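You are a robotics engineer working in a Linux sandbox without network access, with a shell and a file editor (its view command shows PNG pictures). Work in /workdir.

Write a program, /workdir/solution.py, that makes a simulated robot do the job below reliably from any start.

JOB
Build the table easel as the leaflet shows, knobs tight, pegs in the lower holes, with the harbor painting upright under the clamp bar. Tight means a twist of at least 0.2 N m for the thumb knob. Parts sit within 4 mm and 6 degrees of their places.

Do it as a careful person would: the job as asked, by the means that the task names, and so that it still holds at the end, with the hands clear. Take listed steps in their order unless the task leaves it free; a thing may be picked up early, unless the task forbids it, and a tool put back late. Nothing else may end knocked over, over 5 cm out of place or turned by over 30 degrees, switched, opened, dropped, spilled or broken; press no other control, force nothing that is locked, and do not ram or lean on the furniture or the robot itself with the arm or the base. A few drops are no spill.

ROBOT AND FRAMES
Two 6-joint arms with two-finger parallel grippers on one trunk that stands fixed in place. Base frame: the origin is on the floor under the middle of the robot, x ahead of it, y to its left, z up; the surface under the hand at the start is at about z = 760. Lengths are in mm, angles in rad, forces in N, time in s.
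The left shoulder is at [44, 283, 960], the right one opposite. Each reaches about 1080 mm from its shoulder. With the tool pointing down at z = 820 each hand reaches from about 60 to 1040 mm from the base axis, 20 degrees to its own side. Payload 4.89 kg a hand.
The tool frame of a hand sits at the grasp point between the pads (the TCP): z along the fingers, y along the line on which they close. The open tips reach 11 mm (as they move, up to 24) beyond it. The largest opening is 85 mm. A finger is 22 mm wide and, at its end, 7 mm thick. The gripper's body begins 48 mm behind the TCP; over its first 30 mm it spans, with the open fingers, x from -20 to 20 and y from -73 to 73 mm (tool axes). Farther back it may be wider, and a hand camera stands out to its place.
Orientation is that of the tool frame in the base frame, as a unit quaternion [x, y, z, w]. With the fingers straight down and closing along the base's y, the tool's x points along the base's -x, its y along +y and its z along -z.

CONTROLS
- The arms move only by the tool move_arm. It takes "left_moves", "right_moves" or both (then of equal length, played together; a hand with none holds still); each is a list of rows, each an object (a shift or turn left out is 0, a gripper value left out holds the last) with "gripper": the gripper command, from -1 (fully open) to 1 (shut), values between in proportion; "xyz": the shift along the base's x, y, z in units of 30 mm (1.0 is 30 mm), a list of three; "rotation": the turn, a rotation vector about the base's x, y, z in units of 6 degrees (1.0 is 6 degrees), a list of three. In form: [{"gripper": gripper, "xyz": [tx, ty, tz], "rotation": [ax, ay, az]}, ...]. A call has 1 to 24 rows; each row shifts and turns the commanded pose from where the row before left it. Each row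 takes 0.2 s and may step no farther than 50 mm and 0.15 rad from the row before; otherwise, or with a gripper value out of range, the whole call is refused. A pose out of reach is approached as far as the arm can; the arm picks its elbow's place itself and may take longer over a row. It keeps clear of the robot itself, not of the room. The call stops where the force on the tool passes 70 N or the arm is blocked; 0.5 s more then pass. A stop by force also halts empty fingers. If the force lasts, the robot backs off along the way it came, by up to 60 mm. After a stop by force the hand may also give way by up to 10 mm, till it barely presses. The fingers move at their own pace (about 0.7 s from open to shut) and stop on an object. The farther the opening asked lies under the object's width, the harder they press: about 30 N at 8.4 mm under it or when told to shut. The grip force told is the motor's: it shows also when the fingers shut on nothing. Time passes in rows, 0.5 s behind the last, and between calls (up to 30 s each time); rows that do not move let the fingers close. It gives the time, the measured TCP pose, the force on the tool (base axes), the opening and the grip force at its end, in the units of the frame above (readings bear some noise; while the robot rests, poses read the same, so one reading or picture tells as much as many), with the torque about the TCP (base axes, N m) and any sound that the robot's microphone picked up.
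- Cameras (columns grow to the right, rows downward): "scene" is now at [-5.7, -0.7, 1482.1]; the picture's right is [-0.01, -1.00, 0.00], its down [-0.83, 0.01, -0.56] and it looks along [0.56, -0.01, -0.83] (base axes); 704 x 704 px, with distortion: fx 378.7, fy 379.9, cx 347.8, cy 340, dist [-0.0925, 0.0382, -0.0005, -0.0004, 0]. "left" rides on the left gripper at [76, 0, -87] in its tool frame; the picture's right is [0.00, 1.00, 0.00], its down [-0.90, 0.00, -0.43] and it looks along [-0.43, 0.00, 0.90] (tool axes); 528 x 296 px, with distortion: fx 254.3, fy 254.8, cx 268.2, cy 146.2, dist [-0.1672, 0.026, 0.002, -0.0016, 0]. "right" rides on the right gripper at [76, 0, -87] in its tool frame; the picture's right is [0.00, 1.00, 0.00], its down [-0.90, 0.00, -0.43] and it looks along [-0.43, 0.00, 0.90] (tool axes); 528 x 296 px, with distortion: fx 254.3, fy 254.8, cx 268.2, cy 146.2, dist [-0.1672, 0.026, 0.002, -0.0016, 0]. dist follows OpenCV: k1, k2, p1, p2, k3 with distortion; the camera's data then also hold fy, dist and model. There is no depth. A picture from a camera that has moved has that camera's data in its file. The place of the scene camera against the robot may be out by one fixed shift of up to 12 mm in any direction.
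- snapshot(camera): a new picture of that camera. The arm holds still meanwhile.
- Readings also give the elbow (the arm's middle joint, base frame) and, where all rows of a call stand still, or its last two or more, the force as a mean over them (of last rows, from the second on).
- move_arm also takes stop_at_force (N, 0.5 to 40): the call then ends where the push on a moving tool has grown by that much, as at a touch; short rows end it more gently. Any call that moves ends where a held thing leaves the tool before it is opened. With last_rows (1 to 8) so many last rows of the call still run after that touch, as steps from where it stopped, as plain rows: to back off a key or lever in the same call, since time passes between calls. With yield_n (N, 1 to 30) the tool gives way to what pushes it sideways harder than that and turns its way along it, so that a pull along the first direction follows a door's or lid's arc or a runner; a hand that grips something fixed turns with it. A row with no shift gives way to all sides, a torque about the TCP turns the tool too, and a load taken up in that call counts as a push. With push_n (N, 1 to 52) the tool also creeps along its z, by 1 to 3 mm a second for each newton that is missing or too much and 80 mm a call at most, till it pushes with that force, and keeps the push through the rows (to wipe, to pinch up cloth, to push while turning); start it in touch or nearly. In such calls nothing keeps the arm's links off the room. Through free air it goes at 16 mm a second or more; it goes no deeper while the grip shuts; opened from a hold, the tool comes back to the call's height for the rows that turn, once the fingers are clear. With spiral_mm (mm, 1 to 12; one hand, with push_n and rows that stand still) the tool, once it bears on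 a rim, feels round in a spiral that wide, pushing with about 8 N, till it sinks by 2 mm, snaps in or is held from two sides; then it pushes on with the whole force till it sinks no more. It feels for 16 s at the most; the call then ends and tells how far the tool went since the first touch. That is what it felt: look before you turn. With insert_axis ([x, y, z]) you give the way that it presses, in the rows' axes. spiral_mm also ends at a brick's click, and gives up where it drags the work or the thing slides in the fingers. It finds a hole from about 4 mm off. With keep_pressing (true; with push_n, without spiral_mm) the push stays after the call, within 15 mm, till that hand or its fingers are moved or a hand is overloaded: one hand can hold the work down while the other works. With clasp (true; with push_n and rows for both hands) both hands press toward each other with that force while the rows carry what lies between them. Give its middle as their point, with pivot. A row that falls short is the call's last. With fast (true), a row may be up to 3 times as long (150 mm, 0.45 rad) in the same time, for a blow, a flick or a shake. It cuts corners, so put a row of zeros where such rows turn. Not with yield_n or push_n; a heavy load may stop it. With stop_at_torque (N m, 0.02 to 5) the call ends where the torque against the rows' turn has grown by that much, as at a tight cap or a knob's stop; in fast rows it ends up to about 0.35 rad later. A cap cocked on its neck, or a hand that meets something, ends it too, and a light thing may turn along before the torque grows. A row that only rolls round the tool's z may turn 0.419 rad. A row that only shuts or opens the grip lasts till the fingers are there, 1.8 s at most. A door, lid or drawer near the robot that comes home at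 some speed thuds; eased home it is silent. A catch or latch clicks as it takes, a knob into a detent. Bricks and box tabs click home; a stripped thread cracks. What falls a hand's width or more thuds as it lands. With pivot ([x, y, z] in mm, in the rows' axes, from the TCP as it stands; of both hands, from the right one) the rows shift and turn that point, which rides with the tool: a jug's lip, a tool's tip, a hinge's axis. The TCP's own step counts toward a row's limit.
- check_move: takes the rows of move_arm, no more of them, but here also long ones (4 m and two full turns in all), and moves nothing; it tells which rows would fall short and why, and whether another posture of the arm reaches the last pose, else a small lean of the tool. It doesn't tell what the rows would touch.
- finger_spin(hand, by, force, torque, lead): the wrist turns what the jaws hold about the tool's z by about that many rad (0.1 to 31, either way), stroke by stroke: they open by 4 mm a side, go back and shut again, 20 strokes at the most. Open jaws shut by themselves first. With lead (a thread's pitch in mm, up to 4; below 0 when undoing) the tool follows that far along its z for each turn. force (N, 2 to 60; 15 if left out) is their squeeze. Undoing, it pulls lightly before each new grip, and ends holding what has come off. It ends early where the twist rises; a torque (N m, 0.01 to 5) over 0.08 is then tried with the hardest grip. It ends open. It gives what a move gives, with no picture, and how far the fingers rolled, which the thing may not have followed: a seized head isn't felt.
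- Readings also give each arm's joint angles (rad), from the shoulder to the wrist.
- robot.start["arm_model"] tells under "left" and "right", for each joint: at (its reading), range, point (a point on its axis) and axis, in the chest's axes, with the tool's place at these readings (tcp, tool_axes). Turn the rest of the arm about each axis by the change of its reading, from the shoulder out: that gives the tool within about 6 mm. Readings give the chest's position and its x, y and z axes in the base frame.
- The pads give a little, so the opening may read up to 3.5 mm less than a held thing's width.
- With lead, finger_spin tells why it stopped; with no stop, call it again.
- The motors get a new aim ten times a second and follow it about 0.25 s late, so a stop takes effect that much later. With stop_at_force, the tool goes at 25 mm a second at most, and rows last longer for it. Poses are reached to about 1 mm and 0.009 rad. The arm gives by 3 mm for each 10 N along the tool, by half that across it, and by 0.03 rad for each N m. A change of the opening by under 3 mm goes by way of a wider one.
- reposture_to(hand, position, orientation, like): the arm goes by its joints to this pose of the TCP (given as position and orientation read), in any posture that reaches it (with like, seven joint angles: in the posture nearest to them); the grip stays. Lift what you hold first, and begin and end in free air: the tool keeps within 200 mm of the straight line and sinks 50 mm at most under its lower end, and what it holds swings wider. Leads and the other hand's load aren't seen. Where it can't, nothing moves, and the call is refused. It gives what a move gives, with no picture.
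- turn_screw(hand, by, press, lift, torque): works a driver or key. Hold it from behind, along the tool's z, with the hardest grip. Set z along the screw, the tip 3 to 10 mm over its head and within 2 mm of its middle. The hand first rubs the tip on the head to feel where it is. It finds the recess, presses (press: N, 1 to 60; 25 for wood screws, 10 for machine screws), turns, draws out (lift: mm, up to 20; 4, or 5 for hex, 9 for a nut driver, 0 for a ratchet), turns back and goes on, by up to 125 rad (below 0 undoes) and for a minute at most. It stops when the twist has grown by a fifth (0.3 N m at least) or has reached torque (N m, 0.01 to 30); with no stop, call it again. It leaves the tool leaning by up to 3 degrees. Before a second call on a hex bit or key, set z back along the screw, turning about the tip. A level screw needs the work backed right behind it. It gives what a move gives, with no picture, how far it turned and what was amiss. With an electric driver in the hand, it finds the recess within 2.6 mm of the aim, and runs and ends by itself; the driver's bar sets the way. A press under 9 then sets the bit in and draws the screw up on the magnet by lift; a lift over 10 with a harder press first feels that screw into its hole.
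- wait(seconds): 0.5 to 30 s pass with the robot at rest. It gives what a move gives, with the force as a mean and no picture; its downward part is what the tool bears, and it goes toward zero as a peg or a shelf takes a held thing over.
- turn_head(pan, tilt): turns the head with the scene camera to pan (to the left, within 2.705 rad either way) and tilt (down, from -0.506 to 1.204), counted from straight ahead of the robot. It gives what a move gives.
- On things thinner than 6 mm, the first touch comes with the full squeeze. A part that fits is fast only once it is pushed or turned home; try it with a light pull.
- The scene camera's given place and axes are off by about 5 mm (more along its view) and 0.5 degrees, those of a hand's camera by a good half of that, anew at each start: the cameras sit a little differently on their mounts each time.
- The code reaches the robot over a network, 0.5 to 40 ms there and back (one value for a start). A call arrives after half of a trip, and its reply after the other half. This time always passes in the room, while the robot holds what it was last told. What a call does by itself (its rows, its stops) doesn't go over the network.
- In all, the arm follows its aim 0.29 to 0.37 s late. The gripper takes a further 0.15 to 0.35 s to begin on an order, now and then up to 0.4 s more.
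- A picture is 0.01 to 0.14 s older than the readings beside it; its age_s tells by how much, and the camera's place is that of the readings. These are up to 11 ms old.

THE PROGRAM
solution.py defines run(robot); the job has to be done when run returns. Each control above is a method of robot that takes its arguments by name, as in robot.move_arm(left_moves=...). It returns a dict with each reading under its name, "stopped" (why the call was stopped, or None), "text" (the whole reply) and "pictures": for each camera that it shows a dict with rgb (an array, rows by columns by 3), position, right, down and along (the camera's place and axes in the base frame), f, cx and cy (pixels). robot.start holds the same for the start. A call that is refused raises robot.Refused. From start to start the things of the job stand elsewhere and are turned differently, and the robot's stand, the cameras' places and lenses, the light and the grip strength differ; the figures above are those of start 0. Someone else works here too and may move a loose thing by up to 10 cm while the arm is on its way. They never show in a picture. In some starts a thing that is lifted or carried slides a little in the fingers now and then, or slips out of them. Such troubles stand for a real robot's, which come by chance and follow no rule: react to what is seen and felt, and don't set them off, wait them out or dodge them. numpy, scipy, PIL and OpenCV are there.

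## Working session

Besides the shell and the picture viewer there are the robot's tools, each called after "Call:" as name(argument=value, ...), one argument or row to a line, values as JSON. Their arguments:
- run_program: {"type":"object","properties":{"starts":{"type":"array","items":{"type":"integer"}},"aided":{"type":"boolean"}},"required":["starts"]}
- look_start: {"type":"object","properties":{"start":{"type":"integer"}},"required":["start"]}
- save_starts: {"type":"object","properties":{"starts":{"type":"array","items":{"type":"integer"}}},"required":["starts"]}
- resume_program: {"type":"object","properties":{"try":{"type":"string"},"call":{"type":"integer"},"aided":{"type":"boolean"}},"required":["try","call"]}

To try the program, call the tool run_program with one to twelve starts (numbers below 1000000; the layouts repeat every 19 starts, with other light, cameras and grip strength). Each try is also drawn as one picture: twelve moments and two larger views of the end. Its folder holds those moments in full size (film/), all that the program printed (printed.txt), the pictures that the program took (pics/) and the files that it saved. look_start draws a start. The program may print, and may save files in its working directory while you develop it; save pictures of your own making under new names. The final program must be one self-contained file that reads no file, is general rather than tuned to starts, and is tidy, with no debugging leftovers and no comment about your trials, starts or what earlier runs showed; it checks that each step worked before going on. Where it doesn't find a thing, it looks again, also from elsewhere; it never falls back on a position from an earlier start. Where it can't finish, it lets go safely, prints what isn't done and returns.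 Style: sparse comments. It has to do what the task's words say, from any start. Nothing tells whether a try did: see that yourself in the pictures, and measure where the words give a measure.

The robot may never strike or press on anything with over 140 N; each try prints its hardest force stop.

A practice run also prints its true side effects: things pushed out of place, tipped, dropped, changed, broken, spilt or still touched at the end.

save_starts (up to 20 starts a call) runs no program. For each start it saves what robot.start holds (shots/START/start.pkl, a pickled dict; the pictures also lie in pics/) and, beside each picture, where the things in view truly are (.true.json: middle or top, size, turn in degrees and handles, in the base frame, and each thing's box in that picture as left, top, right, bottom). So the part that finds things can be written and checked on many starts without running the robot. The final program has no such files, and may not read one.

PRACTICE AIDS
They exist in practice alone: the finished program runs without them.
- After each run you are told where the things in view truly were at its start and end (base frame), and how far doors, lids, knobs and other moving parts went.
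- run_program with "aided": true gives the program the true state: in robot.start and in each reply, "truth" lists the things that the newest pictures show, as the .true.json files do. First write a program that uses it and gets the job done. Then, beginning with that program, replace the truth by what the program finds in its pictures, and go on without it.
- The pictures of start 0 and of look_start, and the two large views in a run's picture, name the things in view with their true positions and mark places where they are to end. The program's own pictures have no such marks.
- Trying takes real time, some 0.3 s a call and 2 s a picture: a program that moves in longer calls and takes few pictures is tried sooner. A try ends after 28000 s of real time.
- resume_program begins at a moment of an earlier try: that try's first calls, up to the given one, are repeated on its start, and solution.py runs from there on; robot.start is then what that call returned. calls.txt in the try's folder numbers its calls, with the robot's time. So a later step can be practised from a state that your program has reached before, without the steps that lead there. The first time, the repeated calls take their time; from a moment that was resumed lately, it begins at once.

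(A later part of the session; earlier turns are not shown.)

```bash
cd /workdir; cat dev/p6_arm.py dev/p7_cell.py | head -c 29500
```

```text
# ---------------------------------------------------------------- arms

class Arm:
    def __init__(self, cell, name):
        self.cell, self.name = cell, name
        self.side = 1 if name == "left" else -1
        self.chain = Chain(cell.robot.start["arm_model"][name], np.array(cell.reading["chest position"]))
        self.link_solids = self.chain.solids()
        self.camera = Camera()
        self.aim, self.parking = self.tool, pose((420, 420 * self.side, 1010), DOWN)
        self.parked = self.solid_at(self.parking).grown(14)
        self.held, self.grip, self.held_width = None, np.eye(4), 0.0

    def read(self, what):
        return np.array(self.cell.reading[f"{self.name}_{what}"], float)

    @property
    def other(self):
        return self.cell.arms["right" if self.name == "left" else "left"]

    @property
    def tool(self):
        return pose(self.read("position"), Rotation.from_quat(self.read("orientation")).as_matrix())

    @property
    def width(self):
        return int(np.clip(np.round(self.read("width")), 0, 85))

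    @property
    def joints(self):
        return self.read("joint angles")[Chain.MOVING]

    def links(self, q):
        frames = self.chain.links(q)
        return [solid.at(frames[i]) for i, solid in self.link_solids]

    def solid(self):
        return sum(self.links(self.joints), hand_solid(self.width).at(self.tool))

    def solid_at(self, tool):
        q = self.chain.solve(tool)
        return sum([] if q is None else self.links(q), hand_solid(self.width).at(tool))

    def surroundings(self, without=(), other_arm=True):
        things = self.cell.obstacles(without=(self.held, *without))
        return things + self.other.solid().grown(14) if other_arm else things

    def clearance(self, tool, things, width=None, q=None, load=None):
        """The least gap between the arm at this pose and the given things; very negative when out of reach."""
        q = self.chain.solve(tool) if q is None else q
        if self.chain.margin(q) < 0.04:
            return -100.0
        upper, fore, *wrist = self.links(q)
        hand = hand_solid(self.width if width is None else width).at(tool)
        if load is not None:
            hand += load.at(tool)
        return min(hand.distance(things), sum(wrist, fore).distance(things) - 8, 3 * hand.distance(fore + upper) - 12)

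    def slack(self, tool, things, width):
        """Like clearance, but the pads may come four times as near."""
        q = self.chain.solve(tool)
        if self.chain.margin(q) < 0.12:
            return -100.0
        upper, fore, *wrist = self.links(q)
        return min(hand_slack(tool, things, width), sum(wrist, fore).distance(things) - 10,
                   HOUSING.at(tool).distance(fore + upper) - 12)

    def load(self):
        return self.held.solid().at(inv(self.tool)) if self.held else None

    def command(self, rows, **options):
        stopped = self.cell.call("move_arm", **{self.name + "_moves": rows}, **options)["stopped"]
        if stopped or gap(self.aim, self.tool)[0] > 8:
            self.aim = self.tool
        self.confirm_hold()
        return stopped

    def play(self, poses, **options):
        """Runs through the poses; gives the reason if it was stopped."""
        for first in range(0, len(poses), 24):
            rows = []
            for T in poses[first:first + 24]:
                rows.append({"xyz": ((T[:3, 3] - self.aim[:3, 3]) / 30).tolist(),
                             "rotation": (np.degrees(rotvec(T[:3, :3] @ self.aim[:3, :3].T)) / 6).tolist()})
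                self.aim = T
            stopped = self.command(rows, **options)
            if stopped:
                return stopped
        return None

    def trim(self):
        """Takes in half of the arm's present error; all of it would set the sticking joints hunting."""
        self.aim = between(self.aim, self.tool, 0.5)

    def glide(self, goal, step=20.0, **options):
        self.trim()
        return self.play(straight(self.aim, goal, step), **options)

    def slide(self, shift, step=20.0, **options):
        return self.play(straight(self.aim, shifted(self.aim, shift), step), **options)

    def settle(self, goal, point=None, within=0.5):
        """Goes to the goal and works off what the point that rides with the tool is then out by."""
        point = goal[:3, 3] if point is None else point
        self.trim()
        self.play(straight(self.aim, goal, 10.0) + [goal])
        for _ in range(3):
            miss = point - apply(self.tool @ inv(goal), point)
            if np.linalg.norm(miss) < within:
                break
            self.play([shifted(self.aim, 0.7 * miss)] * 2)

    def open_to(self, width):
        self.command([{"gripper": float(np.clip((42.5 - width) / 43.2, -1, 1)) if width < 85 else -1.0}])

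    def shut(self):
        self.command([{"gripper": 1.0}])
        return float(self.read("width"))

    def confirm_hold(self):
        if self.held and self.read("width") < self.held_width - min(3.0, 0.6 * self.held_width):
            part, self.held = self.held, None
            part.lost = True
            raise Trouble(f"the {part.name} slipped out of the fingers")

    def leg(self, start, goal, free):
        """Poses along a line, with the wrist turning the way that its joints allow; None if it is not free."""
        qa, qb = self.chain.solve(start), self.chain.solve(goal)
        if qa is None or qb is None:
            return None
        count = int(max(2, gap(start, goal)[0] / 28, np.abs(qb - qa)[3:].sum() / 0.11)) + 1
        poses = [None] * count
        for i in sorted(range(count), key=lambda i: (i % 4 != 2, i)):
            s = (i + 1) / count
            blend = qa + (qb - qa) * s
            T = pose(start[:3, 3] + (goal[:3, 3] - start[:3, 3]) * s, self.chain.forward(blend)[:3, :3])
            q = self.chain.solve(T)
            if q is None or np.abs(q - blend).max() > 1.0 or not free(T, q):
                return None
            poses[i] = T
        return poses[:-1] + [goal]

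    def escapes(self, end, free, random):
        """Poses around a tight spot that can be reached from it."""
        shifts = (random.uniform([-150, -100, -20], [20, 100, 120]) - random.uniform(0, 110) * end[:3, 2] for _ in range(200))
        spots = (shifted(end, shift * random.uniform(0.4, 1)) for shift in shifts)
        return list(itertools.islice((T for T in spots if free(T) and self.leg(end, T, free)), 8)) or [end]

    def detours(self, start, goal, free):
        yield []
        top = max(start[2, 3], goal[2, 3])
        for rise, back in [(0, 0), (50, 0), (0, 90), (120, 0), (60, 90), (200, 0), (130, 130), (280, 50)]:
            ends = [pose(vec(T[0, 3] - back, T[1, 3], top + rise), T[:3, :3]) for T in (start, goal)]
            yield ends
            yield ends[:1]
            yield ends[1:]
        random = np.random.default_rng(0)
        escapes = [self.escapes(T, free, random) for T in (start, goal)]
        for _ in range(120):
            outs = [spots[random.integers(len(spots))] for spots in escapes]
            middle = pose(random.uniform([420, -250, 930], [680, 250, 1180]) + 200 * self.side * Y,
                          turn(Z, random.uniform(-90, 90)) @ DOWN)
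            yield outs if random.random() < 0.3 else [outs[0], middle, outs[1]]

    def route(self, goal):
        things, load, start = self.surroundings(), self.load(), self.tool
        ends = [(T[:3, 3], self.clearance(T, things, load=load)) for T in (start, goal)]
        if ends[1][1] < 0:
            return None

        def free(T, q=None):
            margin = min(max(room, -4) - 1 + 0.1 * np.linalg.norm(T[:3, 3] - end) for end, room in ends)
            return self.clearance(T, things, q=q, load=load) >= min(16.0, margin)

        for detour in self.detours(start, goal, free):
            if not all(free(T) for T in detour):
                continue
            legs = []
            for a, b in zip([start] + detour, detour + [goal]):
                if max(gap(a, b)) > 0.01:
                    legs.append(self.leg(a, b, free))
                    if legs[-1] is None:
                        break
            else:
                return legs
        return None

    def travel_to_any(self, goals):
        """Goes to the first of the goals to which there is a free way; tells whether there was one."""
        for goal in goals[:8]:
            legs = self.route(goal)
            if legs is not None:
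                self.follow(legs, goal)
                return True
        return False

    def travel(self, goal):
        if not self.travel_to_any([goal]):
            raise Trouble(f"the {self.name} hand has no free way")

    def follow(self, legs, goal):
        self.trim()
        poses = [self.aim]
        for leg in legs:
            for i, T in enumerate(leg):
                poses += straight(poses[-1], T, 15.0 if i in (0, len(leg) - 1) else 45.0)
            poses.append(poses[-1])
        stopped = self.play(poses[1:])
        off, tilt = gap(self.tool, goal)
        if stopped or off > 8 or tilt > 3:
            self.cell.call("wait", seconds=1.0)
            self.confirm_hold()
            raise Trouble(f"the {self.name} hand did not arrive ({stopped or 'it fell short'})")

    def park(self):
        """Makes way for the other arm; with a load it stays over the table."""
        if self.held:
            spots = [apply(self.cell.leaflet.T, (-self.side * aside, -190, up)) for aside in (400, 320) for up in (200, 280)]
            goals = [pose(spot, turn(Z, yaw) @ self.tool[:3, :3]) for spot in spots for yaw in (0, 35 * self.side)]
        else:
            goals = [self.parking]
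        if max(gap(self.tool, goals[0])) > 10 and not self.travel_to_any(goals):
            raise Trouble(f"the {self.name} hand cannot make way")


def hand_slack(tool, things, width):
    return min(4 * pads(round(width)).at(tool).distance(things, 5), (linkage(round(width)) + HOUSING).at(tool).distance(things, 20))


def backed(tool, distance):
    return shifted(tool, -distance * tool[:3, 2])


def between(A, B, share):
    twist = Rotation.from_rotvec(rotvec(B[:3, :3] @ A[:3, :3].T) * share).as_matrix()
    return pose(A[:3, 3] + (B[:3, 3] - A[:3, 3]) * share, twist @ A[:3, :3])


def straight(start, goal, step):
    distance, degrees = gap(start, goal)
    count = int(max(distance / step, degrees / min(8.0, 0.4 * step))) + 1
    return [between(start, goal, (i + 1) / count) for i in range(count)]


def looking_at(target, yaw, tilt, distance):
    """The tool pose whose camera looks at the target, leaning from the vertical toward the heading yaw."""
    rotation = turn(Z, yaw) @ turn(Y, CAMERA_PITCH - tilt) @ DOWN
    return pose(target - rotation @ (MOUNT[:3, 2] * distance + CAMERA_AT), rotation)


# ---------------------------------------------------------------- what is known of the table

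# Survey targets (ahead of the leaflet's foot, to the hand's side) with the camera's heading, lean and distance.
SURVEY = [(-150, 130, 0, 10, 340), (-150, 400, 0, 10, 340), (-190, 440, -90, 25, 290), (-200, 480, 0, 55, 260),
          (-190, 440, 90, 35, 270), (-220, 130, 55, 35, 300)]
RESTING = (3, 3, 2, 3, 3, 3)


class Part:
    def __init__(self, name, shape):
        self.name, self.shape, self.T = name, shape, None
        self.carried, self.failures, self.placed, self.lost = [], [], False, False

    @property
    def middle(self):
        return apply(self.T, self.shape.middle)

    def family(self):
        return [self] + [member for part in self.carried for member in part.family()]

    def solid(self):
        return sum((part.shape.solid.at(part.T) for part in self.family()), Boxes())

    def points_near(self, focus, radius):
        shape = self.shape
        points = apply(self.T, shape.points + 0.8 * (shape.first + shape.second))
        distances = np.linalg.norm(points - focus, axis=1)
        points = points[distances <= max(radius, np.sort(distances)[30])]
        return points[np.linspace(0, len(points) - 1, 45).astype(int)]

    def move(self, T):
        """Sets the pose, and takes along what is mounted on the part."""
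        change = T @ inv(self.T)
        for part in self.family():
            part.T = rigid(change @ part.T)


def level(T, shape, height):
    """The pose of a shape that lies flat at this height, with its front toward the robot."""
    yaw = (heading(T[:3, 0]) + 180) % 180 - 180
    return pose(vec(*apply(T, shape.middle)[:2], height), turn(Z, yaw))


class Cell:
    def __init__(self, robot):
        self.robot, self.reading = robot, robot.start
        self.arms = {name: Arm(self, name) for name in ("left", "right")}
        self.leaflet, self.fixtures = Part("leaflet", LEAFLET), Boxes()
        self.unknown = box((380, 1500), (-1000, 1000), (TABLE, TABLE + 70))
        self.base, self.rail, self.ledge = Part("base", BASE), Part("socket rail", RAIL), Part("ledge", LEDGE)
        self.clamp, self.top = Part("clamp bar", CLAMP), Part("top rail", TOP)
        self.painting = Part("painting", PAINTING)
        self.posts, self.pegs, self.knobs = ([Part(name, shape) for _ in range(2)] for name, shape in (
            ("post", POST), ("peg", PEG), ("knob", KNOB)))
        self.parts = [self.base, self.rail, self.ledge, *self.posts, self.top, self.clamp, self.painting,
                      *self.pegs, *self.knobs]

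    def call(self, name, **arguments):
        try:
            reply = getattr(self.robot, name)(**arguments)
        except self.robot.Refused as refusal:
            for arm in self.arms.values():
                arm.aim = arm.tool
            raise Trouble(f"{name} was refused ({refusal})") from refusal
        if "left_position" in reply:
            self.reading = reply
        for arm in self.arms.values():
            if arm.held:
                arm.held.move(arm.tool @ arm.grip)
        return reply

    def obstacles(self, without=(), table=True):
        things = self.unknown + self.fixtures
        if table:
            things += box((380, 1500), (-1000, 1000), (TABLE - 100, TABLE))
        if self.leaflet.T is not None:
            surroundings = (box((-900, 900), (55, 700), (0, 28)) + box((-900, 900), (190, 700), (0, 400))
                            + box((830, 1000), (-900, 700), (-300, 900)))
            things += (LEAFLET.solid.grown(4) + surroundings).at(self.leaflet.T)
        return sum((part.shape.solid.at(part.T) for part in self.known(without)), things)

    def known(self, without=()):
        left_out = [member for part in self.parts if part.lost or part in without for member in part.family()]
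        return [part for part in self.parts if part.T is not None and part not in left_out]

    def things(self):
        return {part: part.shape.opaque.at(part.T) for part in self.known()}

    def snap(self, *arms):
        self.call("wait", seconds=0.5)
        views = []
        for arm in self.arms.values():
            arm.confirm_hold()
        for arm in arms:
            picture = self.call("snapshot", camera=arm.name)["pictures"][arm.name]
            blockers = (pads(arm.width) + linkage(arm.width)).at(arm.tool).grown(1.2) + arm.other.solid().grown(2)
            views.append(View(picture, arm.camera, blockers, self.things()))
        return views

    def find_leaflet(self):
        for pan, tilt in ((0.0, 0.8), (0.3, 0.7), (-0.3, 0.7)):
            self.call("turn_head", pan=pan, tilt=tilt)
            view = View(self.call("snapshot", camera="scene")["pictures"]["scene"], Camera(), Boxes(), {})
            learn_cloth([view])
            self.leaflet.T = find_leaflet(view)
            if self.leaflet.T is not None:
                return view
        raise Trouble("the leaflet that marks the workplace was not found")

    def sweep(self, arm, swing=0):
        """Pictures of this arm's half of the table."""
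        views = []
        for ahead, aside, yaw, tilt, distance in SURVEY:
            target = apply(self.leaflet.T, (-aside * arm.side, ahead + swing, 0))
            if arm.travel_to_any([looking_at(target, swing - yaw * arm.side, tilt, distance)]):
                views += self.snap(arm)
        arm.park()
        return views

    def table(self):
        x, y = self.leaflet.T[:2, 3]
        return (x - 430, x + 130), (y - 760, y + 760)

    def survey(self):
        for arm in self.arms.values():
            arm.open_to(85)
            arm.park()
        scene, views = self.find_leaflet(), []
        for arm in self.arms.values():
            own = []
            for swing in (0, 25, -25):
                own += self.sweep(arm, swing)
                learn_cloth(own)
                if calibrate(own):
                    break
            views += own
        self.leaflet.T = Fit(self.leaflet, self.leaflet.T, views + [scene], (15, 15, 1, 1, 0.5, 2), (14, 8, 4)).T
        boards, found = [Part("board", BOARD) for _ in range(2)], {}
        for part in self.parts + boards:
            for swing in (30, -30, None):
                for view in views:
                    view.things.update(found)
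                fit = search(part, views, *self.table())
                log("search", part.name, fit and vec(fit.support, fit.weakest, *apply(fit.T, part.shape.middle)))
                if fit or swing is None:
                    break
                views += [view for arm in self.arms.values() for view in self.sweep(arm, swing)]
            if not fit:
                raise Trouble(f"the {part.name} was not found")
            part.T = level(fit.T, BOARD, TABLE) if part.shape is BOARD else fit.T
            found[part] = part.shape.opaque.at(part.T)
        boards.sort(key=lambda board: np.linalg.norm(board.middle - self.painting.middle))
        for board, rests in zip(boards, (KNOB_BOARD_RESTS, POST_BOARD_RESTS)):
            self.fixtures += (BOARD.solid + rests).at(board.T)
        self.unknown = Boxes()

    def viewpoints(self, arm, parts, focus, distance, radius, unlike=(), avoid=Boxes(), hidden=Boxes(), normal=Z):
        """Tool poses for pictures of the parts near the focus, best first, from other sides than the eyes given."""
        groups = [part.points_near(focus, radius) for part in parts]
        points, firsts = np.vstack(groups), np.cumsum([0] + [len(group) for group in groups[:-1]])
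        things, hiding = arm.surroundings() + avoid.grown(14), sum(self.things().values(), arm.other.solid() + hidden)
        goals, counts, angles, efforts = [], [], [], []
        for yaw, tilt, farther in itertools.product(range(-180, 180, 20), (15, 35, 52, 68), (1.0, 1.3, 1.7)):
            goal = looking_at(focus, yaw, tilt, distance * farther)
            q = arm.chain.solve(goal)
            if arm.chain.margin(q) < 0.15 or arm.clearance(goal, things, 85, q) < 18:
                continue
            camera = goal @ MOUNT
            local = apply(inv(camera), points)
            seen = (np.abs(local[:, :2]) < local[:, 2:] * (1.1, 0.56)).all(1)
            seen &= ~(hiding + (pads(85) + linkage(85)).at(goal)).hides(camera[:3, 3], points)
            goals.append(goal)
            counts.append(np.add.reduceat(seen.astype(float), firsts))
            angles.append(min([angle_between(focus - eye, camera[:3, 2]) for eye in unlike] + [55]) / 55)
            efforts.append(np.abs(q - arm.joints).sum() / 25 + 0.6 * (farther - 1) + 0.1 * (tilt > 60)
                           + 0.15 * (abs(yaw) > 110 and tilt > 20) + ramp(angle_between(-camera[:3, 2], normal), 58, 100))
        if not goals:
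            return []
        shares = (np.array(counts) / np.maximum(np.max(counts, 0), 1)).mean(1)
        return [goals[i] for i in np.argsort(efforts - shares * (0.6 + np.array(angles)))]

    def look(self, arm, parts, focus, distance, radius, count=2, normal=Z):
        views = []
        if arm.width < 80:
            arm.open_to(85)
        for _ in range(count):
            eyes = [view.eye for view in views]
            if arm.travel_to_any(self.viewpoints(arm, parts, focus, distance, radius, eyes, normal=normal)):
                views += self.snap(arm)
        return views

    def track(self, part, views, spread=RESTING, about=None):
        """Follows a small shift of the part; tells whether it is still about where it was."""
        fit = Fit(part, part.T, views, spread, (10, 5, 2.5), about)
        log("track", part.name, fit, part.T)
        if fit.good:
            part.move(fit.T)
        return fit.good

    def holder(self, part):
        return next((arm for arm in self.arms.values() if arm.held is part), None)

    def free_arm(self, point):
        return max((arm for arm in self.arms.values() if not arm.held), key=lambda arm: arm.side * point[1])

    def examine(self, part):
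        """Takes a close look at a loose part; tells whether it is about where it was thought to be."""
        size, arm = (part.shape.high - part.shape.low).max(), self.free_arm(part.middle)
        part.lost = False
        arm.other.park()
        views = self.look(arm, [part], part.middle, 165 + size / 5, size, 3 if part.shape is KNOB else 2)
        fit = Fit(part, part.T, views, RESTING, (10, 5, 2.5))
        log("track", part.name, fit, part.T)
        if views and not part.carried:
            rival = identify(part, [part.middle], heading(part.T[:3, :3] @ part.shape.attitudes[0].T @ X), views)
            log("rival", part.name, rival, part.T, fit.merit, rival.merit)
            if rival.good and (not fit.good or rival.merit > 1.08 * fit.merit + 10):
                fit = rival
        part.lost = not fit.good
        if fit.good:
            part.move(right_way_up(fit.T, views) if part is self.painting else fit.T)
        return fit.good

    def candidates(self, part, views, x, y):
        """Fits of the part in this stretch of the table, then on the base; each is left out once it is given."""
        on_base = [view.without(self.base) for view in views if self.base is not part and part.shape.filling != "wood"]
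        for pictures, lifts in ((views, (2, 14)), (views, (2, 14)), (on_base, (BASE_HEIGHT,))):
            fit = search(part, pictures, x, y, lifts)
            log("refind", part.name, fit, part.T)
            if fit and fit.length > 90:
                yield fit
                for view in views + on_base:
                    view.things[Part("decoy", part.shape)] = part.shape.solid.at(fit.T).grown(3)

    def refind(self, part):
        """Looks for a part that has been moved or has fallen: first nearby, then all over the table."""
        for arm in self.arms.values():
            arm.park()
        part.lost, views, corners = True, [], part.solid().corners()
        place, low, high = vec(*part.middle[:2], TABLE + 15), corners.min(0) - 100, corners.max(0) + 100
        if high[2] > TABLE + 250 and part.carried:
            self.unknown = box((low[0], high[0]), (low[1], high[1]), (TABLE, high[2] - 100))
        for stage in range(3):
            part.move(lying(part.shape, place, part.shape.attitudes[0]))
            if stage == 0:
                views += self.look(self.free_arm(place), [part], place, 320, 200, 4)
            for arm in self.arms.values() if stage else ():
                arm.other.park()
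                views += [] if arm.held else self.sweep(arm, 30 * (stage - 1))
            for fit in self.candidates(part, views, *(self.table() if stage else place[:2, None] + (-260, 260))):
                part.move(fit.T)
                self.unknown = Boxes()
                if self.examine(part):
                    return
        part.move(lying(part.shape, place, part.shape.attitudes[0]))
        raise Trouble(f"the {part.name} is not to be found")

    def inspect(self, part):
        if part.lost or not self.examine(part):
            self.refind(part)
```

```bash
cd /workdir; cat dev/p8_grasp.py
```

```text
# ---------------------------------------------------------------- choosing grasps

NARROW, RELEASE, ENOUGH = 6.0, 8.0, 4.0
Choice = collections.namedtuple("Choice", "worth arm grasp symmetry")


def lowest(values):
    """The least of the slacks, or the first that is too small."""
    least = 9.0
    for value in values:
        least = min(least, value)
        if least < ENOUGH:
            break
    return least


def taking_slack(arm, T, grasp, things):
    tool = T @ grasp.T if grasp.scoop is None else shifted(T @ grasp.scoop, 1.5 * Z)
    width = grasp.width + grasp.opening
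    stations = [(tool, width), (tool, grasp.width), (backed(tool, 25), width), (backed(tool, 60), 85),
                (shifted(tool, 50 * Z), grasp.width)]
    return lowest(arm.slack(T, things, w) for T, w in stations)


def setting_slack(arm, path, grasp, things):
    tools = [T @ grasp.T for T in path]
    stations = [(backed(tools[-1], d), grasp.width + RELEASE) for d in (0, 30, 60)]
    return lowest(arm.slack(T, things, w) for T, w in stations + [(T, grasp.width) for T in tools[:-1]])


def best_symmetry(arm, part, grasp, slack, T):
    """The way round that suits the arm best, for a part that looks the same in several."""
    options = []
    for S in part.shape.symmetries:
        room = slack(S)
        if room >= ENOUGH:
            q = arm.chain.solve(T @ S @ (grasp.T if grasp.scoop is None else grasp.scoop))
            strain = 0.6 if q is None else 0.3 * abs(q[5]) + 2 * max(0.0, 0.6 - arm.chain.margin(q))
            options.append(Choice(room / 5 - strain - 0.005 * max(0.0, -arm.side * T[1, 3]), arm, grasp, S))
    return max(options, key=lambda choice: choice.worth, default=None)


def way_to_take(cell, part, arm, grasp):
    things = cell.obstacles(without=[part]) + arm.other.parked
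    for opening, drawback in ((grasp.opening, 0.0), (NARROW, 2.0))[:2 if grasp.scoop is None else 1]:
        tried = grasp._replace(opening=opening)
        if hand_slack(grasp.T, part.shape.solid, grasp.width + opening) >= 2:
            choice = best_symmetry(arm, part, tried, lambda S: taking_slack(arm, part.T @ S, tried, things), part.T)
            if choice:
                failures = sum(hand is arm and np.less(gap(T, grasp.T), (15, 20)).all() for hand, T in part.failures)
                return choice._replace(worth=choice.worth - drawback - failures)
    return None


def way_to_set(cell, part, arm, grasp, path):
    things = cell.obstacles(without=[part]) + arm.other.parked
    return best_symmetry(arm, part, grasp._replace(scoop=None),
                         lambda S: setting_slack(arm, [T @ S for T in path], grasp, things), path[-1])


def plan_direct(cell, part, path):
    """The best grasp with which one hand can both take the part and set it; else None."""
    best, best_worth = None, -np.inf
    for grasp, arm in itertools.product(part.shape.grasps, cell.arms.values()):
        if 3.4 - grasp.cost < best_worth:
            break
        taking = way_to_take(cell, part, arm, grasp)
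        setting = taking and way_to_set(cell, part, arm, grasp, path)
        if setting and taking.worth + setting.worth - grasp.cost > best_worth:
            best, best_worth = taking, taking.worth + setting.worth - grasp.cost
    return best


def hands_slack(first, second):
    """The room between two hands on one part, while one comes and the other goes."""
    return lowest(hand_slack(backed(a.T, d), hand_solid(round(b.width)).at(b.T), a.width + RELEASE)
                  for a, b in ((first, second), (second, first)) for d in (0, 25, 60))


def meeting_places(cell, part, giver, first, second):
    """Poses of the part in the air at which both arms can hold it, best first."""
    things, arms, options = cell.obstacles(without=[part]), (giver, giver.other), []
    random = np.random.default_rng(0)
    for rotation in Rotation.random(2500, random).as_matrix():
        T = lying(part.shape, apply(cell.leaflet.T, random.uniform([-380, -225, 100], [380, -110, 330])), rotation)
        tools = T @ first.T, T @ second.T
        if all(tool[2, 2] < 0.35 and tool[0, 2] > -0.5 for tool in tools):
            joints = [arm.chain.solve(tool) for arm, tool in zip(arms, tools)]
            margin = min(0.6, *(arm.chain.margin(q) for arm, q in zip(arms, joints)))
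            if margin > 0.25:
                strain = (T[2, 3] - TABLE) / 600 + gap(T, part.T)[0] / 1500 + 0.05 * sum(abs(q[5]) for q in joints)
                options.append((margin - strain, T, joints))
    places = []
    for _, T, joints in sorted(options, key=lambda option: -option[0]):
        if len(places) < 4 and part.shape.solid.at(T).distance(things) > 30:
            links = [sum(arm.links(q), Boxes()).grown(18) for arm, q in zip(arms, joints)]
            if lowest(arm.slack(backed(T @ grasp.T, d), things.grown(18) + other, 85) for d in (0, 70)
                      for arm, grasp, other in zip(arms, (first, second), links[::-1])) > 8:
                places.append(T)
    return places


def plan_handover(cell, part, path):
    """A grasp to take the part, one for the other hand that suits its place, and where the hands may meet."""
    pairs, grasps = [], part.shape.grasps
    for giver in cell.arms.values():
        takings = filter(None, (way_to_take(cell, part, giver, grasp) for grasp in grasps))
        settings = filter(None, (way_to_set(cell, part, giver.other, grasp, path) for grasp in grasps if grasp.scoop is None))
        for taking, setting in itertools.product(takings, settings):
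            worth = taking.worth + setting.worth - taking.grasp.cost - setting.grasp.cost
            for S in part.shape.symmetries[::max(1, len(part.shape.symmetries) // 4)]:
                pairs.append((worth, taking, setting.grasp._replace(T=S @ setting.grasp.T)))
    pairs.sort(key=lambda pair: -pair[0])
    roomy = ((worth + room / 5, taking, second) for worth, taking, second in pairs
             if (room := hands_slack(taking.grasp, second)) >= ENOUGH)
    for _, taking, second in sorted(itertools.islice(roomy, 30), key=lambda pair: -pair[0])[:10]:
        places = meeting_places(cell, part, taking.arm, taking.grasp, second)
        if places:
            return taking, second, places
    return None


def plan_relay(cell, part, path):
    """A grasp to take the part, and places to put it down from which the other hand can finish; else None."""
    grasps, here = part.shape.grasps, part.T
    for giver in cell.arms.values():
        taking = max(filter(None, (way_to_take(cell, part, giver, grasp) for grasp in grasps)), default=None,
                     key=lambda choice: choice.worth - choice.grasp.cost)
        suited = list(itertools.islice((g for g in grasps if way_to_set(cell, part, giver.other, g, path)), 6))
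        if taking and suited:
            rotations, places = resting_rotations(part.shape, inv(taking.grasp.T)), []
            things = cell.obstacles(without=[part])
            for T in itertools.islice(free_places(cell, part, rotations[:3], vec(*cell.base.middle[:1], 0, TABLE), 16), 150):
                part.T = T
                if (len(places) < 3 and setting_slack(giver, [shifted(T, 45 * Z), T], taking.grasp, things) >= ENOUGH
                        and any(way_to_take(cell, part, giver.other, grasp) for grasp in suited)):
                    places.append(T)
                part.T = here
            if places:
                return taking, places
    return None


def free_places(cell, part, rotations, near, room):
    """Poses in which the part would lie free on the table or on the back of the base, nearest first."""
    surfaces = [(cell.leaflet.T, (-560, 560), (-300 if part is cell.base else -275, -15))]
    if part is not cell.base:
        surfaces.append((cell.base.T, (-125, 125), (22, 78)))
    spots = [(spot, frame, x, y) for frame, x, y in surfaces for spot in apply(frame, level_grid(x, y, 0, 14.0).reshape(-1, 3))]
    things, solid = cell.obstacles(without=[part], table=False), part.solid().at(inv(part.T))
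    for (spot, frame, x, y), rotation in itertools.product(sorted(spots, key=lambda s: np.linalg.norm(s[0] - near)), rotations):
        T = lying(part.shape, spot, rotation)
        corners = solid.at(inv(frame) @ T).corners()
        low, high = corners.min(0), corners.max(0)
        if x[0] < low[0] and high[0] < x[1] and y[0] < low[1] and high[1] < y[1]:
            space = box((low[0] - room, high[0] + room), (low[1] - room, high[1] + room), (3, 70), frame)
            if space.distance(things, 1.0) > 0:
                yield shifted(T, -low[2] * Z)


def resting_rotations(shape, grip):
    """The ways to lay a held part down, those first in which the hand comes most nearly from above."""
    options = []
    for attitude, yaw in itertools.product(shape.attitudes[:2], range(0, 360, 45)):
        rotation = min((turn(Z, yaw) @ attitude @ S[:3, :3] for S in shape.symmetries), key=lambda R: R[2] @ grip[2, :3])
        tool = rotation @ grip[:3, :3].T
        options.append((tool[2, 2] + 0.2 * tool[0, 0], rotation))
    return [rotation for _, rotation in sorted(options, key=lambda option: option[0])[:6]]


# ---------------------------------------------------------------- taking and putting down

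GRIPPED = (3, 0.6, 3, 0.7, 5, 0.7)


def check_grip(arm, views):
    """Measures how the part lies in the hand; tells whether it was seen there."""
    part, pad = arm.held, inv(arm.grip) @ pose((0, 0, 15))
    starts = [np.eye(4)] + [small(np.r_[x, 0, z, 0, np.radians(tilt), 0]) for x, z, tilt in (
        (0, 6, 0), (6, 0, 0), (-6, 0, 0), (0, 0, 8), (0, 0, -8))]
    fit = max((Fit(part, part.T @ pad @ D @ inv(pad), views, GRIPPED, (12, 6, 3, 2.5), pad) for D in starts),
              key=lambda fit: fit.merit)
    log("grip", part.name, fit, part.T)
    if fit.good:
        arm.grip = inv(arm.tool) @ fit.T
        part.move(fit.T)
    return fit.good


def stays_put(cell, arm, part):
    """A last look before the fingers get near; tells whether the part is still there."""
    fit = Fit(part, part.T, cell.snap(arm), (0.7, 0.7, 0.4, 0.7, 0.7, 0.7), (6, 3, 2.5))
    log("last look", part.name, fit, part.T)
    if fit.good:
        part.move(fit.T)
    return not fit.refuted


def pinch(arm, part, grasp):
    """Brings the fingers around the part and shuts them; tells whether they hold it as meant."""
    tool = part.T @ grasp.T
    arm.settle(backed(tool, 28))
    stopped = arm.slide(28 * tool[:3, 2], 2.5, stop_at_force=4.0)
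    log("descent", stopped and "stopped", gap(arm.tool, tool))
    if gap(arm.tool, tool)[0] > 3.0:
        return False
    if stopped:
        arm.slide(-1.5 * tool[:3, 2])
    else:
        arm.settle(tool, within=0.7)
    width = arm.shut()
    log("shut", width, grasp.width, arm.read("contact_force"))
    if not max(0.8, grasp.width - 4.0) < width < grasp.width + 2.0:
        arm.open_to(max(width, grasp.width) + grasp.opening)
        return False
    arm.held, arm.held_width = part, width
    arm.grip = shifted(inv(grasp.T), apply(inv(arm.tool), tool[:3, 3]) * (1, 0, 1))
    return True


def scoop(arm, part, grasp):
    """Slips one finger under a thin thing's edge, pinches it and swings it up; tells whether it came along."""
    tool = part.T @ grasp.scoop
    inward = unit(tool[:3, 2] * (1, 1, 0))
    arm.settle(shifted(tool, 5 * Z - 10 * inward))
    stopped = arm.slide(-7.5 * Z, 0.5, stop_at_force=2.0)
    log("scoop down", stopped and "stopped", arm.tool[:3, 3] - tool[:3, 3], arm.read("contact_force"))
    arm.slide(0.8 * Z)
    stopped = arm.slide(inward * (1.5 + (tool[:3, 3] - arm.tool[:3, 3]) @ inward), 1.0, stop_at_force=4.0)
    log("scoop in", stopped and "stopped", arm.tool[:3, 3] - tool[:3, 3], arm.read("contact_force"))
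    arm.cell.snap(arm, arm.other)
    log("scoop shut", arm.shut(), arm.read("contact_force"))
    arm.slide(75 * Z + 18 * inward, 4.0)
    width = float(arm.read("width"))
    log("scoop up", width, arm.read("contact_force"))
    if width < 0.8:
        arm.open_to(SCOOP_OPENING)
        return False
    arm.held, arm.held_width, arm.grip = part, min(width, grasp.width), inv(grasp.T)
    return True


def take(cell, arm, part, grasp):
    """Takes a lying part; tells whether the hand has it."""
    meant = grasp.T if grasp.scoop is None else grasp.scoop
    arm.other.park()
    arm.open_to(85)
    arm.travel(backed(part.T @ meant, 60))
    if not stays_put(cell, arm, part):
        return False
    arm.open_to(grasp.width + grasp.opening)
    arm.glide(backed(part.T @ meant, 32))
    if stays_put(cell, arm, part) and (pinch if grasp.scoop is None else scoop)(arm, part, grasp):
        return True
    arm.slide(-45 * arm.tool[:3, 2], 8.0)
    return False


def lift(arm, height=50.0):
    arm.slide(8 * Z, 3.0, stop_at_force=25.0)
    arm.slide((height - 8) * Z, 12.0)


def let_go(arm):
    arm.held = None
    arm.open_to(arm.width + RELEASE + 1)
    arm.slide(-20 * arm.tool[:3, 2], 4.0, stop_at_force=10.0)
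    arm.slide(-40 * arm.tool[:3, 2], 15.0)


def hand_over(cell, giver, grasp, places):
    part, taker = giver.held, giver.other
    if not giver.travel_to_any([T @ inv(giver.grip) for T in places]):
        raise Trouble(f"the {part.name} cannot be handed over")
    for _ in range(3):
        views = cell.look(taker, [part], part.middle, 200, 80)
        check_grip(giver, views + cell.snap(giver))
        taker.travel(backed(part.T @ grasp.T, 75))
        check_grip(giver, views[-1:] + cell.snap(giver, taker))
        taker.open_to(grasp.width + RELEASE + 2)
        if pinch(taker, part, grasp._replace(opening=RELEASE)):
            let_go(giver)
            return taker
        taker.slide(-70 * taker.tool[:3, 2], 8.0)
    raise Trouble(f"the {part.name} could not be handed over")


def pick_up(cell, part, taking):
    part.T = part.T @ taking.symmetry
    log("plan", part.name, taking.arm.name, taking.worth, taking.grasp.cost, taking.grasp.opening, taking.grasp.T)
    part.failures.append((taking.arm, taking.grasp.T))
    if not take(cell, taking.arm, part, taking.grasp):
        return False
    lift(taking.arm)
    part.failures.pop()
    checkpoint(cell, "lifted " + part.name)
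    return True


def fetch(cell, part, path):
    """Gets the part into a hand with a grasp that suits the path to its place; gives that hand."""
    for _ in range(6):
        cell.inspect(part)
        if taking := plan_direct(cell, part, path):
            if pick_up(cell, part, taking):
                return taking.arm
        elif plan := plan_handover(cell, part, path):
            taking, second, places = plan
            if pick_up(cell, part, taking):
                return hand_over(cell, taking.arm, second, places)
        elif plan := plan_relay(cell, part, path):
            taking, places = plan
            if pick_up(cell, part, taking):
                set_down(cell, taking.arm, places)
        else:
            raise Trouble(f"the {part.name} cannot be grasped where it lies")
    raise Trouble(f"the {part.name} could not be taken")


def set_down(cell, arm, places):
    """Puts the held part down at the first of the places that the hand can reach."""
    part, grasp = arm.held, Grasp(inv(arm.grip), arm.held_width)
    things = cell.obstacles(without=[part])
    fingers = (pads(arm.width) + linkage(arm.width)).at(grasp.T)
    places = (shifted(T, max(0.0, TABLE + 4.5 - fingers.at(T).corners()[:, 2].min()) * Z) for T in places)
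    suitable = (T for T in places if setting_slack(arm, [shifted(T, 45 * Z), T], grasp, things) >= ENOUGH)
    if not arm.travel_to_any([shifted(T @ grasp.T, 45 * Z) for T in itertools.islice(suitable, 6)]):
        raise Trouble(f"there is no place to put the {part.name} down")
    arm.slide(-54 * Z, 2.0, stop_at_force=3.0 if part.shape is not BASE else 9.0)
    let_go(arm)


def free_hands(cell, keep=False):
    """Draws the hands back from where they were stopped and, unless told to keep it, puts down what they hold."""
    for arm in cell.arms.values():
        part = arm.held
        if part and not keep:
            set_down(cell, arm, free_places(cell, part, resting_rotations(part.shape, arm.grip), part.middle, 14))
        elif not part and arm.clearance(arm.tool, cell.obstacles()) < 16:
            arm.open_to(max(arm.width, arm.held_width + RELEASE))
            arm.slide(-60 * arm.tool[:3, 2], 4.0, stop_at_force=10.0)
```

```bash
cd /workdir; cat dev/p9_job.py
```

```text
# ---------------------------------------------------------------- joining parts

STANDOFF, HOVER, TIGHT, ATTEMPTS = 42.0, 9.0, 0.35, 5
ON_TABLE, MOUNTED, WATCHED = (4, 4, 0.8, 0.1, 0.1, 2), (2, 2, 1.5, 0.3, 0.3, 0.4), (0.6, 0.6, 0.6, 0.1, 0.1, 0.15)


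class Joint:
    """Where a part goes. mouth() is a frame at the place of first contact, with z along the way out."""

    def __init__(self, part, owner, guides, mouth, depth, seat=np.eye(4), span=40.0, push=8.0, play=0.4):
        self.part, self.owner, self.guides, self.mouth = part, owner, guides, mouth
        self.seat, self.depth, self.span, self.push, self.play = seat, depth, span, push, play

    def at(self, height):
        """The part's pose at this height over its seat."""
        return self.mouth() @ pose((0, 0, height - self.depth)) @ self.seat

    def path(self):
        return [self.at(h) for h in np.linspace(self.depth + STANDOFF, 0, 3 + int(self.depth / 40))]

    def offset(self):
        return self.mouth()[:3, :3].T @ (self.part.T[:3, 3] - self.at(0)[:3, 3])

    def height(self):
        return self.offset()[2]

    def tilt(self):
        return min(gap(self.part.T @ S, self.at(0))[1] for S in self.part.shape.symmetries)

    def near(self):
        return np.hypot(*self.offset()[:2]) < 15 and self.height() < self.depth + STANDOFF + 15

    def engaged(self):
        return np.hypot(*self.offset()[:2]) < 4.0 and self.height() < self.depth - 1 and self.tilt() < 9

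    def home(self):
        return self.engaged() and abs(self.height()) < 2.6

    def pivot(self, guide):
        """A frame with the guide's axes at the mouth."""
        return pose(apply(inv(guide.T), self.mouth()[:3, 3]))

    def look(self, cell, arm, parts, count=2):
        return cell.look(arm, parts, self.mouth()[:3, 3], 170 + self.span / 2, self.span, count, self.mouth()[:3, 2])


def measure(cell, joint):
    """Takes the exact place of what the part is to be joined to."""
    for _ in range(3):
        arm = cell.free_arm(joint.part.middle)
        arm.other.park()
        views = joint.look(cell, arm, joint.guides)
        base_seen = cell.track(cell.base, views, ON_TABLE)
        if all([base_seen if guide is cell.base else cell.track(guide, views, MOUNTED, joint.pivot(guide))
                for guide in joint.guides]):
            return
        cell.inspect(cell.base)
    raise Trouble(f"the place for the {joint.part.name} is not to be seen")


def bring(cell, joint, arm):
    """Carries the part to a stand over its place, and brings the other hand's camera there to watch."""
    part, watcher = joint.part, arm.other
    choice = way_to_set(cell, part, arm, Grasp(inv(arm.grip), arm.held_width), joint.path())
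    if choice is None:
        raise Trouble(f"the {part.name} cannot be brought to its place with this grasp")
    arm.grip = arm.grip @ inv(choice.symmetry)
    part.T = arm.tool @ arm.grip
    tools = [T @ inv(arm.grip) for T in joint.path()]
    watcher.park()
    arm.travel(tools[0])
    swept = sum((arm.solid_at(T) + arm.load().at(T) for T in tools + [backed(tools[-1], 60)]), Boxes())
    near = joint.at(joint.depth + HOVER)
    here, part.T = part.T, near
    spots = cell.viewpoints(watcher, joint.guides + [part], joint.mouth()[:3, 3], 170 + joint.span / 2, joint.span,
                            [(near @ inv(arm.grip) @ MOUNT)[:3, 3]], swept, arm.solid_at(near @ inv(arm.grip)),
                            joint.mouth()[:3, 2])
    part.T = here
    watcher.open_to(85)
    watcher.travel_to_any(spots)


def align(cell, joint, arm):
    """Comes nearer as both cameras confirm the part and its place; tells whether the place is still there."""
    for height in (HOVER, HOVER / 2, HOVER / 2, HOVER / 2):
        views, before = cell.snap(arm, arm.other), joint.offset()
        check_grip(arm, views)
        fits = [Fit(guide, guide.T, views, WATCHED, (6, 3, 2.5), joint.pivot(guide)) for guide in joint.guides]
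        for guide, fit in zip(joint.guides, fits):
            log("still", guide.name, fit, guide.T)
            if fit.good:
                guide.move(fit.T)
        if not any(fit.good for fit in fits) and Fit(cell.base, cell.base.T, views, MOUNTED, (4, 2.5)).refuted:
            return False
        surprise = np.linalg.norm(joint.offset() - before)
        log("align", surprise, joint.offset() - joint.depth * Z, joint.tilt())
        goal = joint.at(joint.depth + height) @ inv(arm.grip)
        if height < HOVER and surprise < 1.0:
            return True
        arm.settle(goal, joint.mouth()[:3, 3], 0.8)
    return True


def enter(joint, arm):
    """Feels the part into the mouth of its place; tells whether it went in."""
    way, mouth = min(joint.depth, 7.0), joint.mouth()
    for ring, count in ((0.0, 1), (0.9, 6), (1.8, 10)):
        for k in range(count):
            aside = mouth[:3, :3] @ turn(Z, 360 * k / count) @ X * ring
            arm.settle(shifted(joint.at(joint.depth + 2.5), aside) @ inv(arm.grip), mouth[:3, 3], 0.45)
            stopped = arm.slide(-mouth[:3, 2] * (joint.height() - joint.depth + way), 0.8, stop_at_force=3.0)
            log("enter", ring, k, stopped and "stopped", joint.offset() - joint.depth * Z, arm.read("contact_force"), arm.read("ft_torque"))
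            if joint.height() < joint.depth - way + 2.5:
                return True
            arm.slide(mouth[:3, 2] * (joint.depth + 2.5 - joint.height()), 2.0)
    return False


def drive(joint, arm):
    """Slides the part home, giving way to the side where it binds; tells whether it was felt to arrive."""
    out = joint.mouth()[:3, 2]
    for _ in range(5):
        stopped = joint.height() > 8 and arm.slide(-out * (joint.height() - 6), 3.0, stop_at_force=joint.push)
        stopped = stopped or arm.slide(-out * (joint.height() + 8), 0.9, stop_at_force=joint.push)
        log("home", stopped and "stopped", joint.offset(), arm.read("contact_force"), arm.read("ft_torque"))
        if not stopped or joint.height() < 3:
            return bool(stopped)
        force = arm.read("contact_force")
        arm.slide(2 * out + np.clip(0.35 * (force - out * (force @ out)), -1.5, 1.5))
    return False


def touch_stud(joint, arm):
    """Lowers the knob onto its stud; tells whether it met it."""
    arm.other.park()
    arm.settle(joint.at(joint.depth + 3) @ inv(arm.grip), joint.mouth()[:3, 3], 0.4)
    stopped = arm.slide(-Z * (joint.height() + 1), 0.7, stop_at_force=2.0)
    log("touch", stopped and "stopped", joint.offset(), arm.read("contact_force"))
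    return bool(stopped)


def screw(cell, joint, arm):
    """Turns the knob down its stud; tells whether the twist rose to tight at the bottom."""
    seat, arm.held = arm.tool[2, 3] - joint.height(), None
    for _ in range(3):
        reply = cell.call("finger_spin", hand=arm.name, by=20.0, torque=TIGHT, lead=1.0)
        log("spin", reply["stopped"], reply["text"].split("fingers rolled")[-1][:9].strip(), arm.tool[:3, 3], arm.tool[2, 3] - seat)
        arm.aim = arm.tool
        if reply["stopped"]:
            break
    tight = "twist" in (reply["stopped"] or "") and arm.tool[2, 3] < seat + 4
    joint.part.T = joint.at(0)
    arm.slide(40 * Z)
    return tight


def finish(cell, joint, arm):
    """Takes a part that has begun to enter the rest of the way and lets go; tells whether it was felt to be home."""
    if joint.part.shape is KNOB:
        return screw(cell, joint, arm)
    felt = drive(joint, arm)
    cell.snap(arm.other)
    let_go(arm)
    return felt


def attach(cell, joint, arm):
    bring(cell, joint, arm)
    aligned = align(cell, joint, arm)
    checkpoint(cell, "aligned " + joint.part.name)
    if aligned and (touch_stud if joint.part.shape is KNOB else enter)(joint, arm):
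        return finish(cell, joint, arm)
    arm.glide(joint.path()[0] @ inv(arm.grip), 8.0)
    raise Trouble(f"the {joint.part.name} did not go in" if aligned else "the easel has moved")


def follow_up(cell, joint):
    """Takes hold again of a part that stopped short of its seat, and finishes it."""
    part = joint.part
    taking = plan_direct(cell, part, [part.T, joint.at(0)])
    if taking is None:
        raise Trouble(f"the {part.name} is stuck out of reach")
    part.T = part.T @ taking.symmetry
    joint.push *= 1.4
    return take(cell, taking.arm, part, taking.grasp) and finish(cell, joint, taking.arm)


def seated(cell, joint, felt):
    """Looks whether the part is in its place; it counts as lost if it is not on the way there either."""
    part, views = joint.part, cell.snap(*cell.arms.values())
    about, spread = inv(joint.at(0)) @ joint.mouth(), (1.5, 1.5, 3, *[joint.play] * 3)
    for again in (False, True):
        if again:
            arm = cell.free_arm(part.middle)
            arm.other.park()
            views = joint.look(cell, arm, [part]) if part.shape is POST else cell.look(
                arm, [part], part.middle, 170 + joint.span / 2, 2 * joint.span)
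            cell.track(cell.base, views, ON_TABLE)
        fit = max((Fit(part, joint.at(height), views, spread, (6, 3, 2.5), about)
                   for height in np.arange(0, joint.depth, 5)), key=lambda fit: fit.merit)
        log("seat", part.name, fit, joint.at(0))
        if fit.good or (again and felt and not fit.refuted):
            part.lost = False
            part.move(fit.T if fit.good else joint.at(0))
            log("result", joint.offset(), joint.tilt())
            if joint.home():
                return True
    part.lost = part.lost or not fit.good
    return False


def attempt_joint(cell, joint):
    """One attempt at the joint, from wherever the part now is; tells whether it is done."""
    part = joint.part
    if part.lost and part.shape is not KNOB and joint.near() and seated(cell, joint, False):
        return True
    if cell.holder(part) is None and not part.lost and joint.engaged():
        felt = follow_up(cell, joint)
    else:
        measure(cell, joint)
        felt = attach(cell, joint, cell.holder(part) or fetch(cell, part, joint.path()))
    return seated(cell, joint, felt) and (felt or part.shape is not KNOB)


def mount(cell, joint):
    part = joint.part
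    for attempt in range(ATTEMPTS):
        try:
            if attempt:
                free_hands(cell, keep=attempt % 2 or part is cell.painting)
            if attempt_joint(cell, joint):
                part.placed = True
                joint.owner.carried.append(part)
                return
        except Trouble as trouble:
            print(f"Trying again: {trouble}.")
    raise Trouble(f"the {part.name} is not in its place")


def face_front(cell):
    """Turns the base, by the rail that is screwed to it, till its front can be worked on."""
    base, home = cell.base, apply(cell.leaflet.T, (0, -165, 0))
    rotations = [turn(Z, yaw) @ cell.leaflet.T[:3, :3] for yaw in (0, -10, 10)]
    for _ in range(ATTEMPTS):
        if angle_of(base.T[:3, :3].T @ rotations[0]) < 25 and np.linalg.norm(base.middle - home) < 90:
            return
        try:
            places = list(itertools.islice(free_places(cell, base, rotations, home, 8), 12))
            if not places:
                return
            set_down(cell, fetch(cell, base, [shifted(places[0], 45 * Z), places[0]]), places)
        except Trouble as trouble:
            print(f"Trying again: {trouble}.")
            free_hands(cell)
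        cell.inspect(base)


def along_posts(cell, height):
    """A frame midway between the posts, this far from their lower ends."""
    left, right = sorted(cell.posts, key=lambda post: apply(inv(cell.rail.T), post.middle)[0])
    ends = [apply(post.T, height * Z) for post in (left, right)]
    z = unit(left.T[:3, 2] + right.T[:3, 2])
    return pose(np.mean(ends, 0), axes(np.cross(z, ends[1] - ends[0]), z))


def peg_hole(cell, post):
    front = -post.T[:3, 1] * np.sign(post.T[:3, 1] @ cell.rail.T[:3, 1])
    return pose(apply(post.T, PEG_HOLE * Z) + 7 * front, axes(post.T[:3, 2], front))


def joints(cell):
    """The leaflet's steps in their order."""
    base, rail, posts = cell.base, cell.rail, cell.posts

    def on(part, frame):
        return lambda: part.T @ frame

    def tops():
        return along_posts(cell, POST_LENGTH)

    def shelf():
        return along_posts(cell, PAINTING_AT) @ pose((0, -8.5, 0), turn(X, 15)) @ pose(8 * Z)

    steps = [Joint(rail, base, [base], on(base, pose(STUD_HEIGHT * Z)), STUD_HEIGHT, span=125)]
    studs = sorted((vec(side * STUD_X, 0, STUD_HEIGHT) for side in (1, -1)), key=lambda stud: -abs(apply(base.T, stud)[1]))
    knobs = sorted(cell.knobs, key=lambda knob: np.linalg.norm(knob.middle - apply(base.T, studs[0])))
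    for knob, stud in zip(knobs, studs):
        steps.append(Joint(knob, rail, [base], on(base, pose(stud)), STUD_HEIGHT - FLANGE, span=60))
    for post, side in zip(posts, (1, -1)):
        steps.append(Joint(post, rail, [rail], on(rail, MOUTH @ pose(side * POST_X * X)), SOCKET_DEPTH, push=12))
    for peg, post in zip(cell.pegs, posts):
        steps.append(Joint(peg, post, [post], functools.partial(peg_hole, cell, post), 24, pose(24 * Z, turn(X, -90)), push=4, play=2))
    return steps + [
        Joint(cell.ledge, rail, posts, tops, POST_LENGTH - LEDGE_AT, span=70, push=6, play=1.5),
        Joint(cell.painting, rail, posts, shelf, 8, pose(rotation=turn(X, -15)) @ pose(51 * Z, turn(X, 90)), 90, 2.5, 2),
        Joint(cell.clamp, rail, posts, tops, POST_LENGTH - CLAMP_AT, span=70, push=4, play=1.5),
        Joint(cell.top, rail, posts, tops, TOP_DEPTH, span=70, push=10, play=1.5)]


def review(cell, steps):
    """A last look at the whole easel from both sides; a part that is plainly not in its place is not done."""
    views = []
    for arm in cell.arms.values():
        arm.other.park()
        views += cell.look(arm, [joint.part for joint in steps], cell.ledge.middle, 300, 200, 1, -cell.rail.T[:3, 1])
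    cell.track(cell.base, views, ON_TABLE)
    for joint in steps:
        fit = Fit(joint.part, joint.part.T, views, MOUNTED, (4, 2.5))
        log("review", joint.part.name, fit, joint.part.T)
        joint.part.placed = not fit.refuted


def withdraw(cell):
    for step in (functools.partial(free_hands, cell), *(arm.park for arm in cell.arms.values())):
        try:
            step()
        except Trouble as trouble:
            print(f"While withdrawing: {trouble}.")


def run(robot):
    cell = Cell(robot)
    try:
        if not restore(cell):
            cell.survey()
        steps = joints(cell)
        for joint in steps:
            if not joint.part.placed:
                checkpoint(cell, joint.part.name)
                if joint.part is cell.posts[0]:
                    face_front(cell)
                mount(cell, joint)
        checkpoint(cell, "end")
        review(cell, steps)
    except Trouble as trouble:
        print(f"Giving up: {trouble}.")
    withdraw(cell)
    missing = [part.name for part in cell.parts[1:] if not part.placed]
    print("Not in place: " + ", ".join(missing) + "." if missing else "The easel is built.")
```

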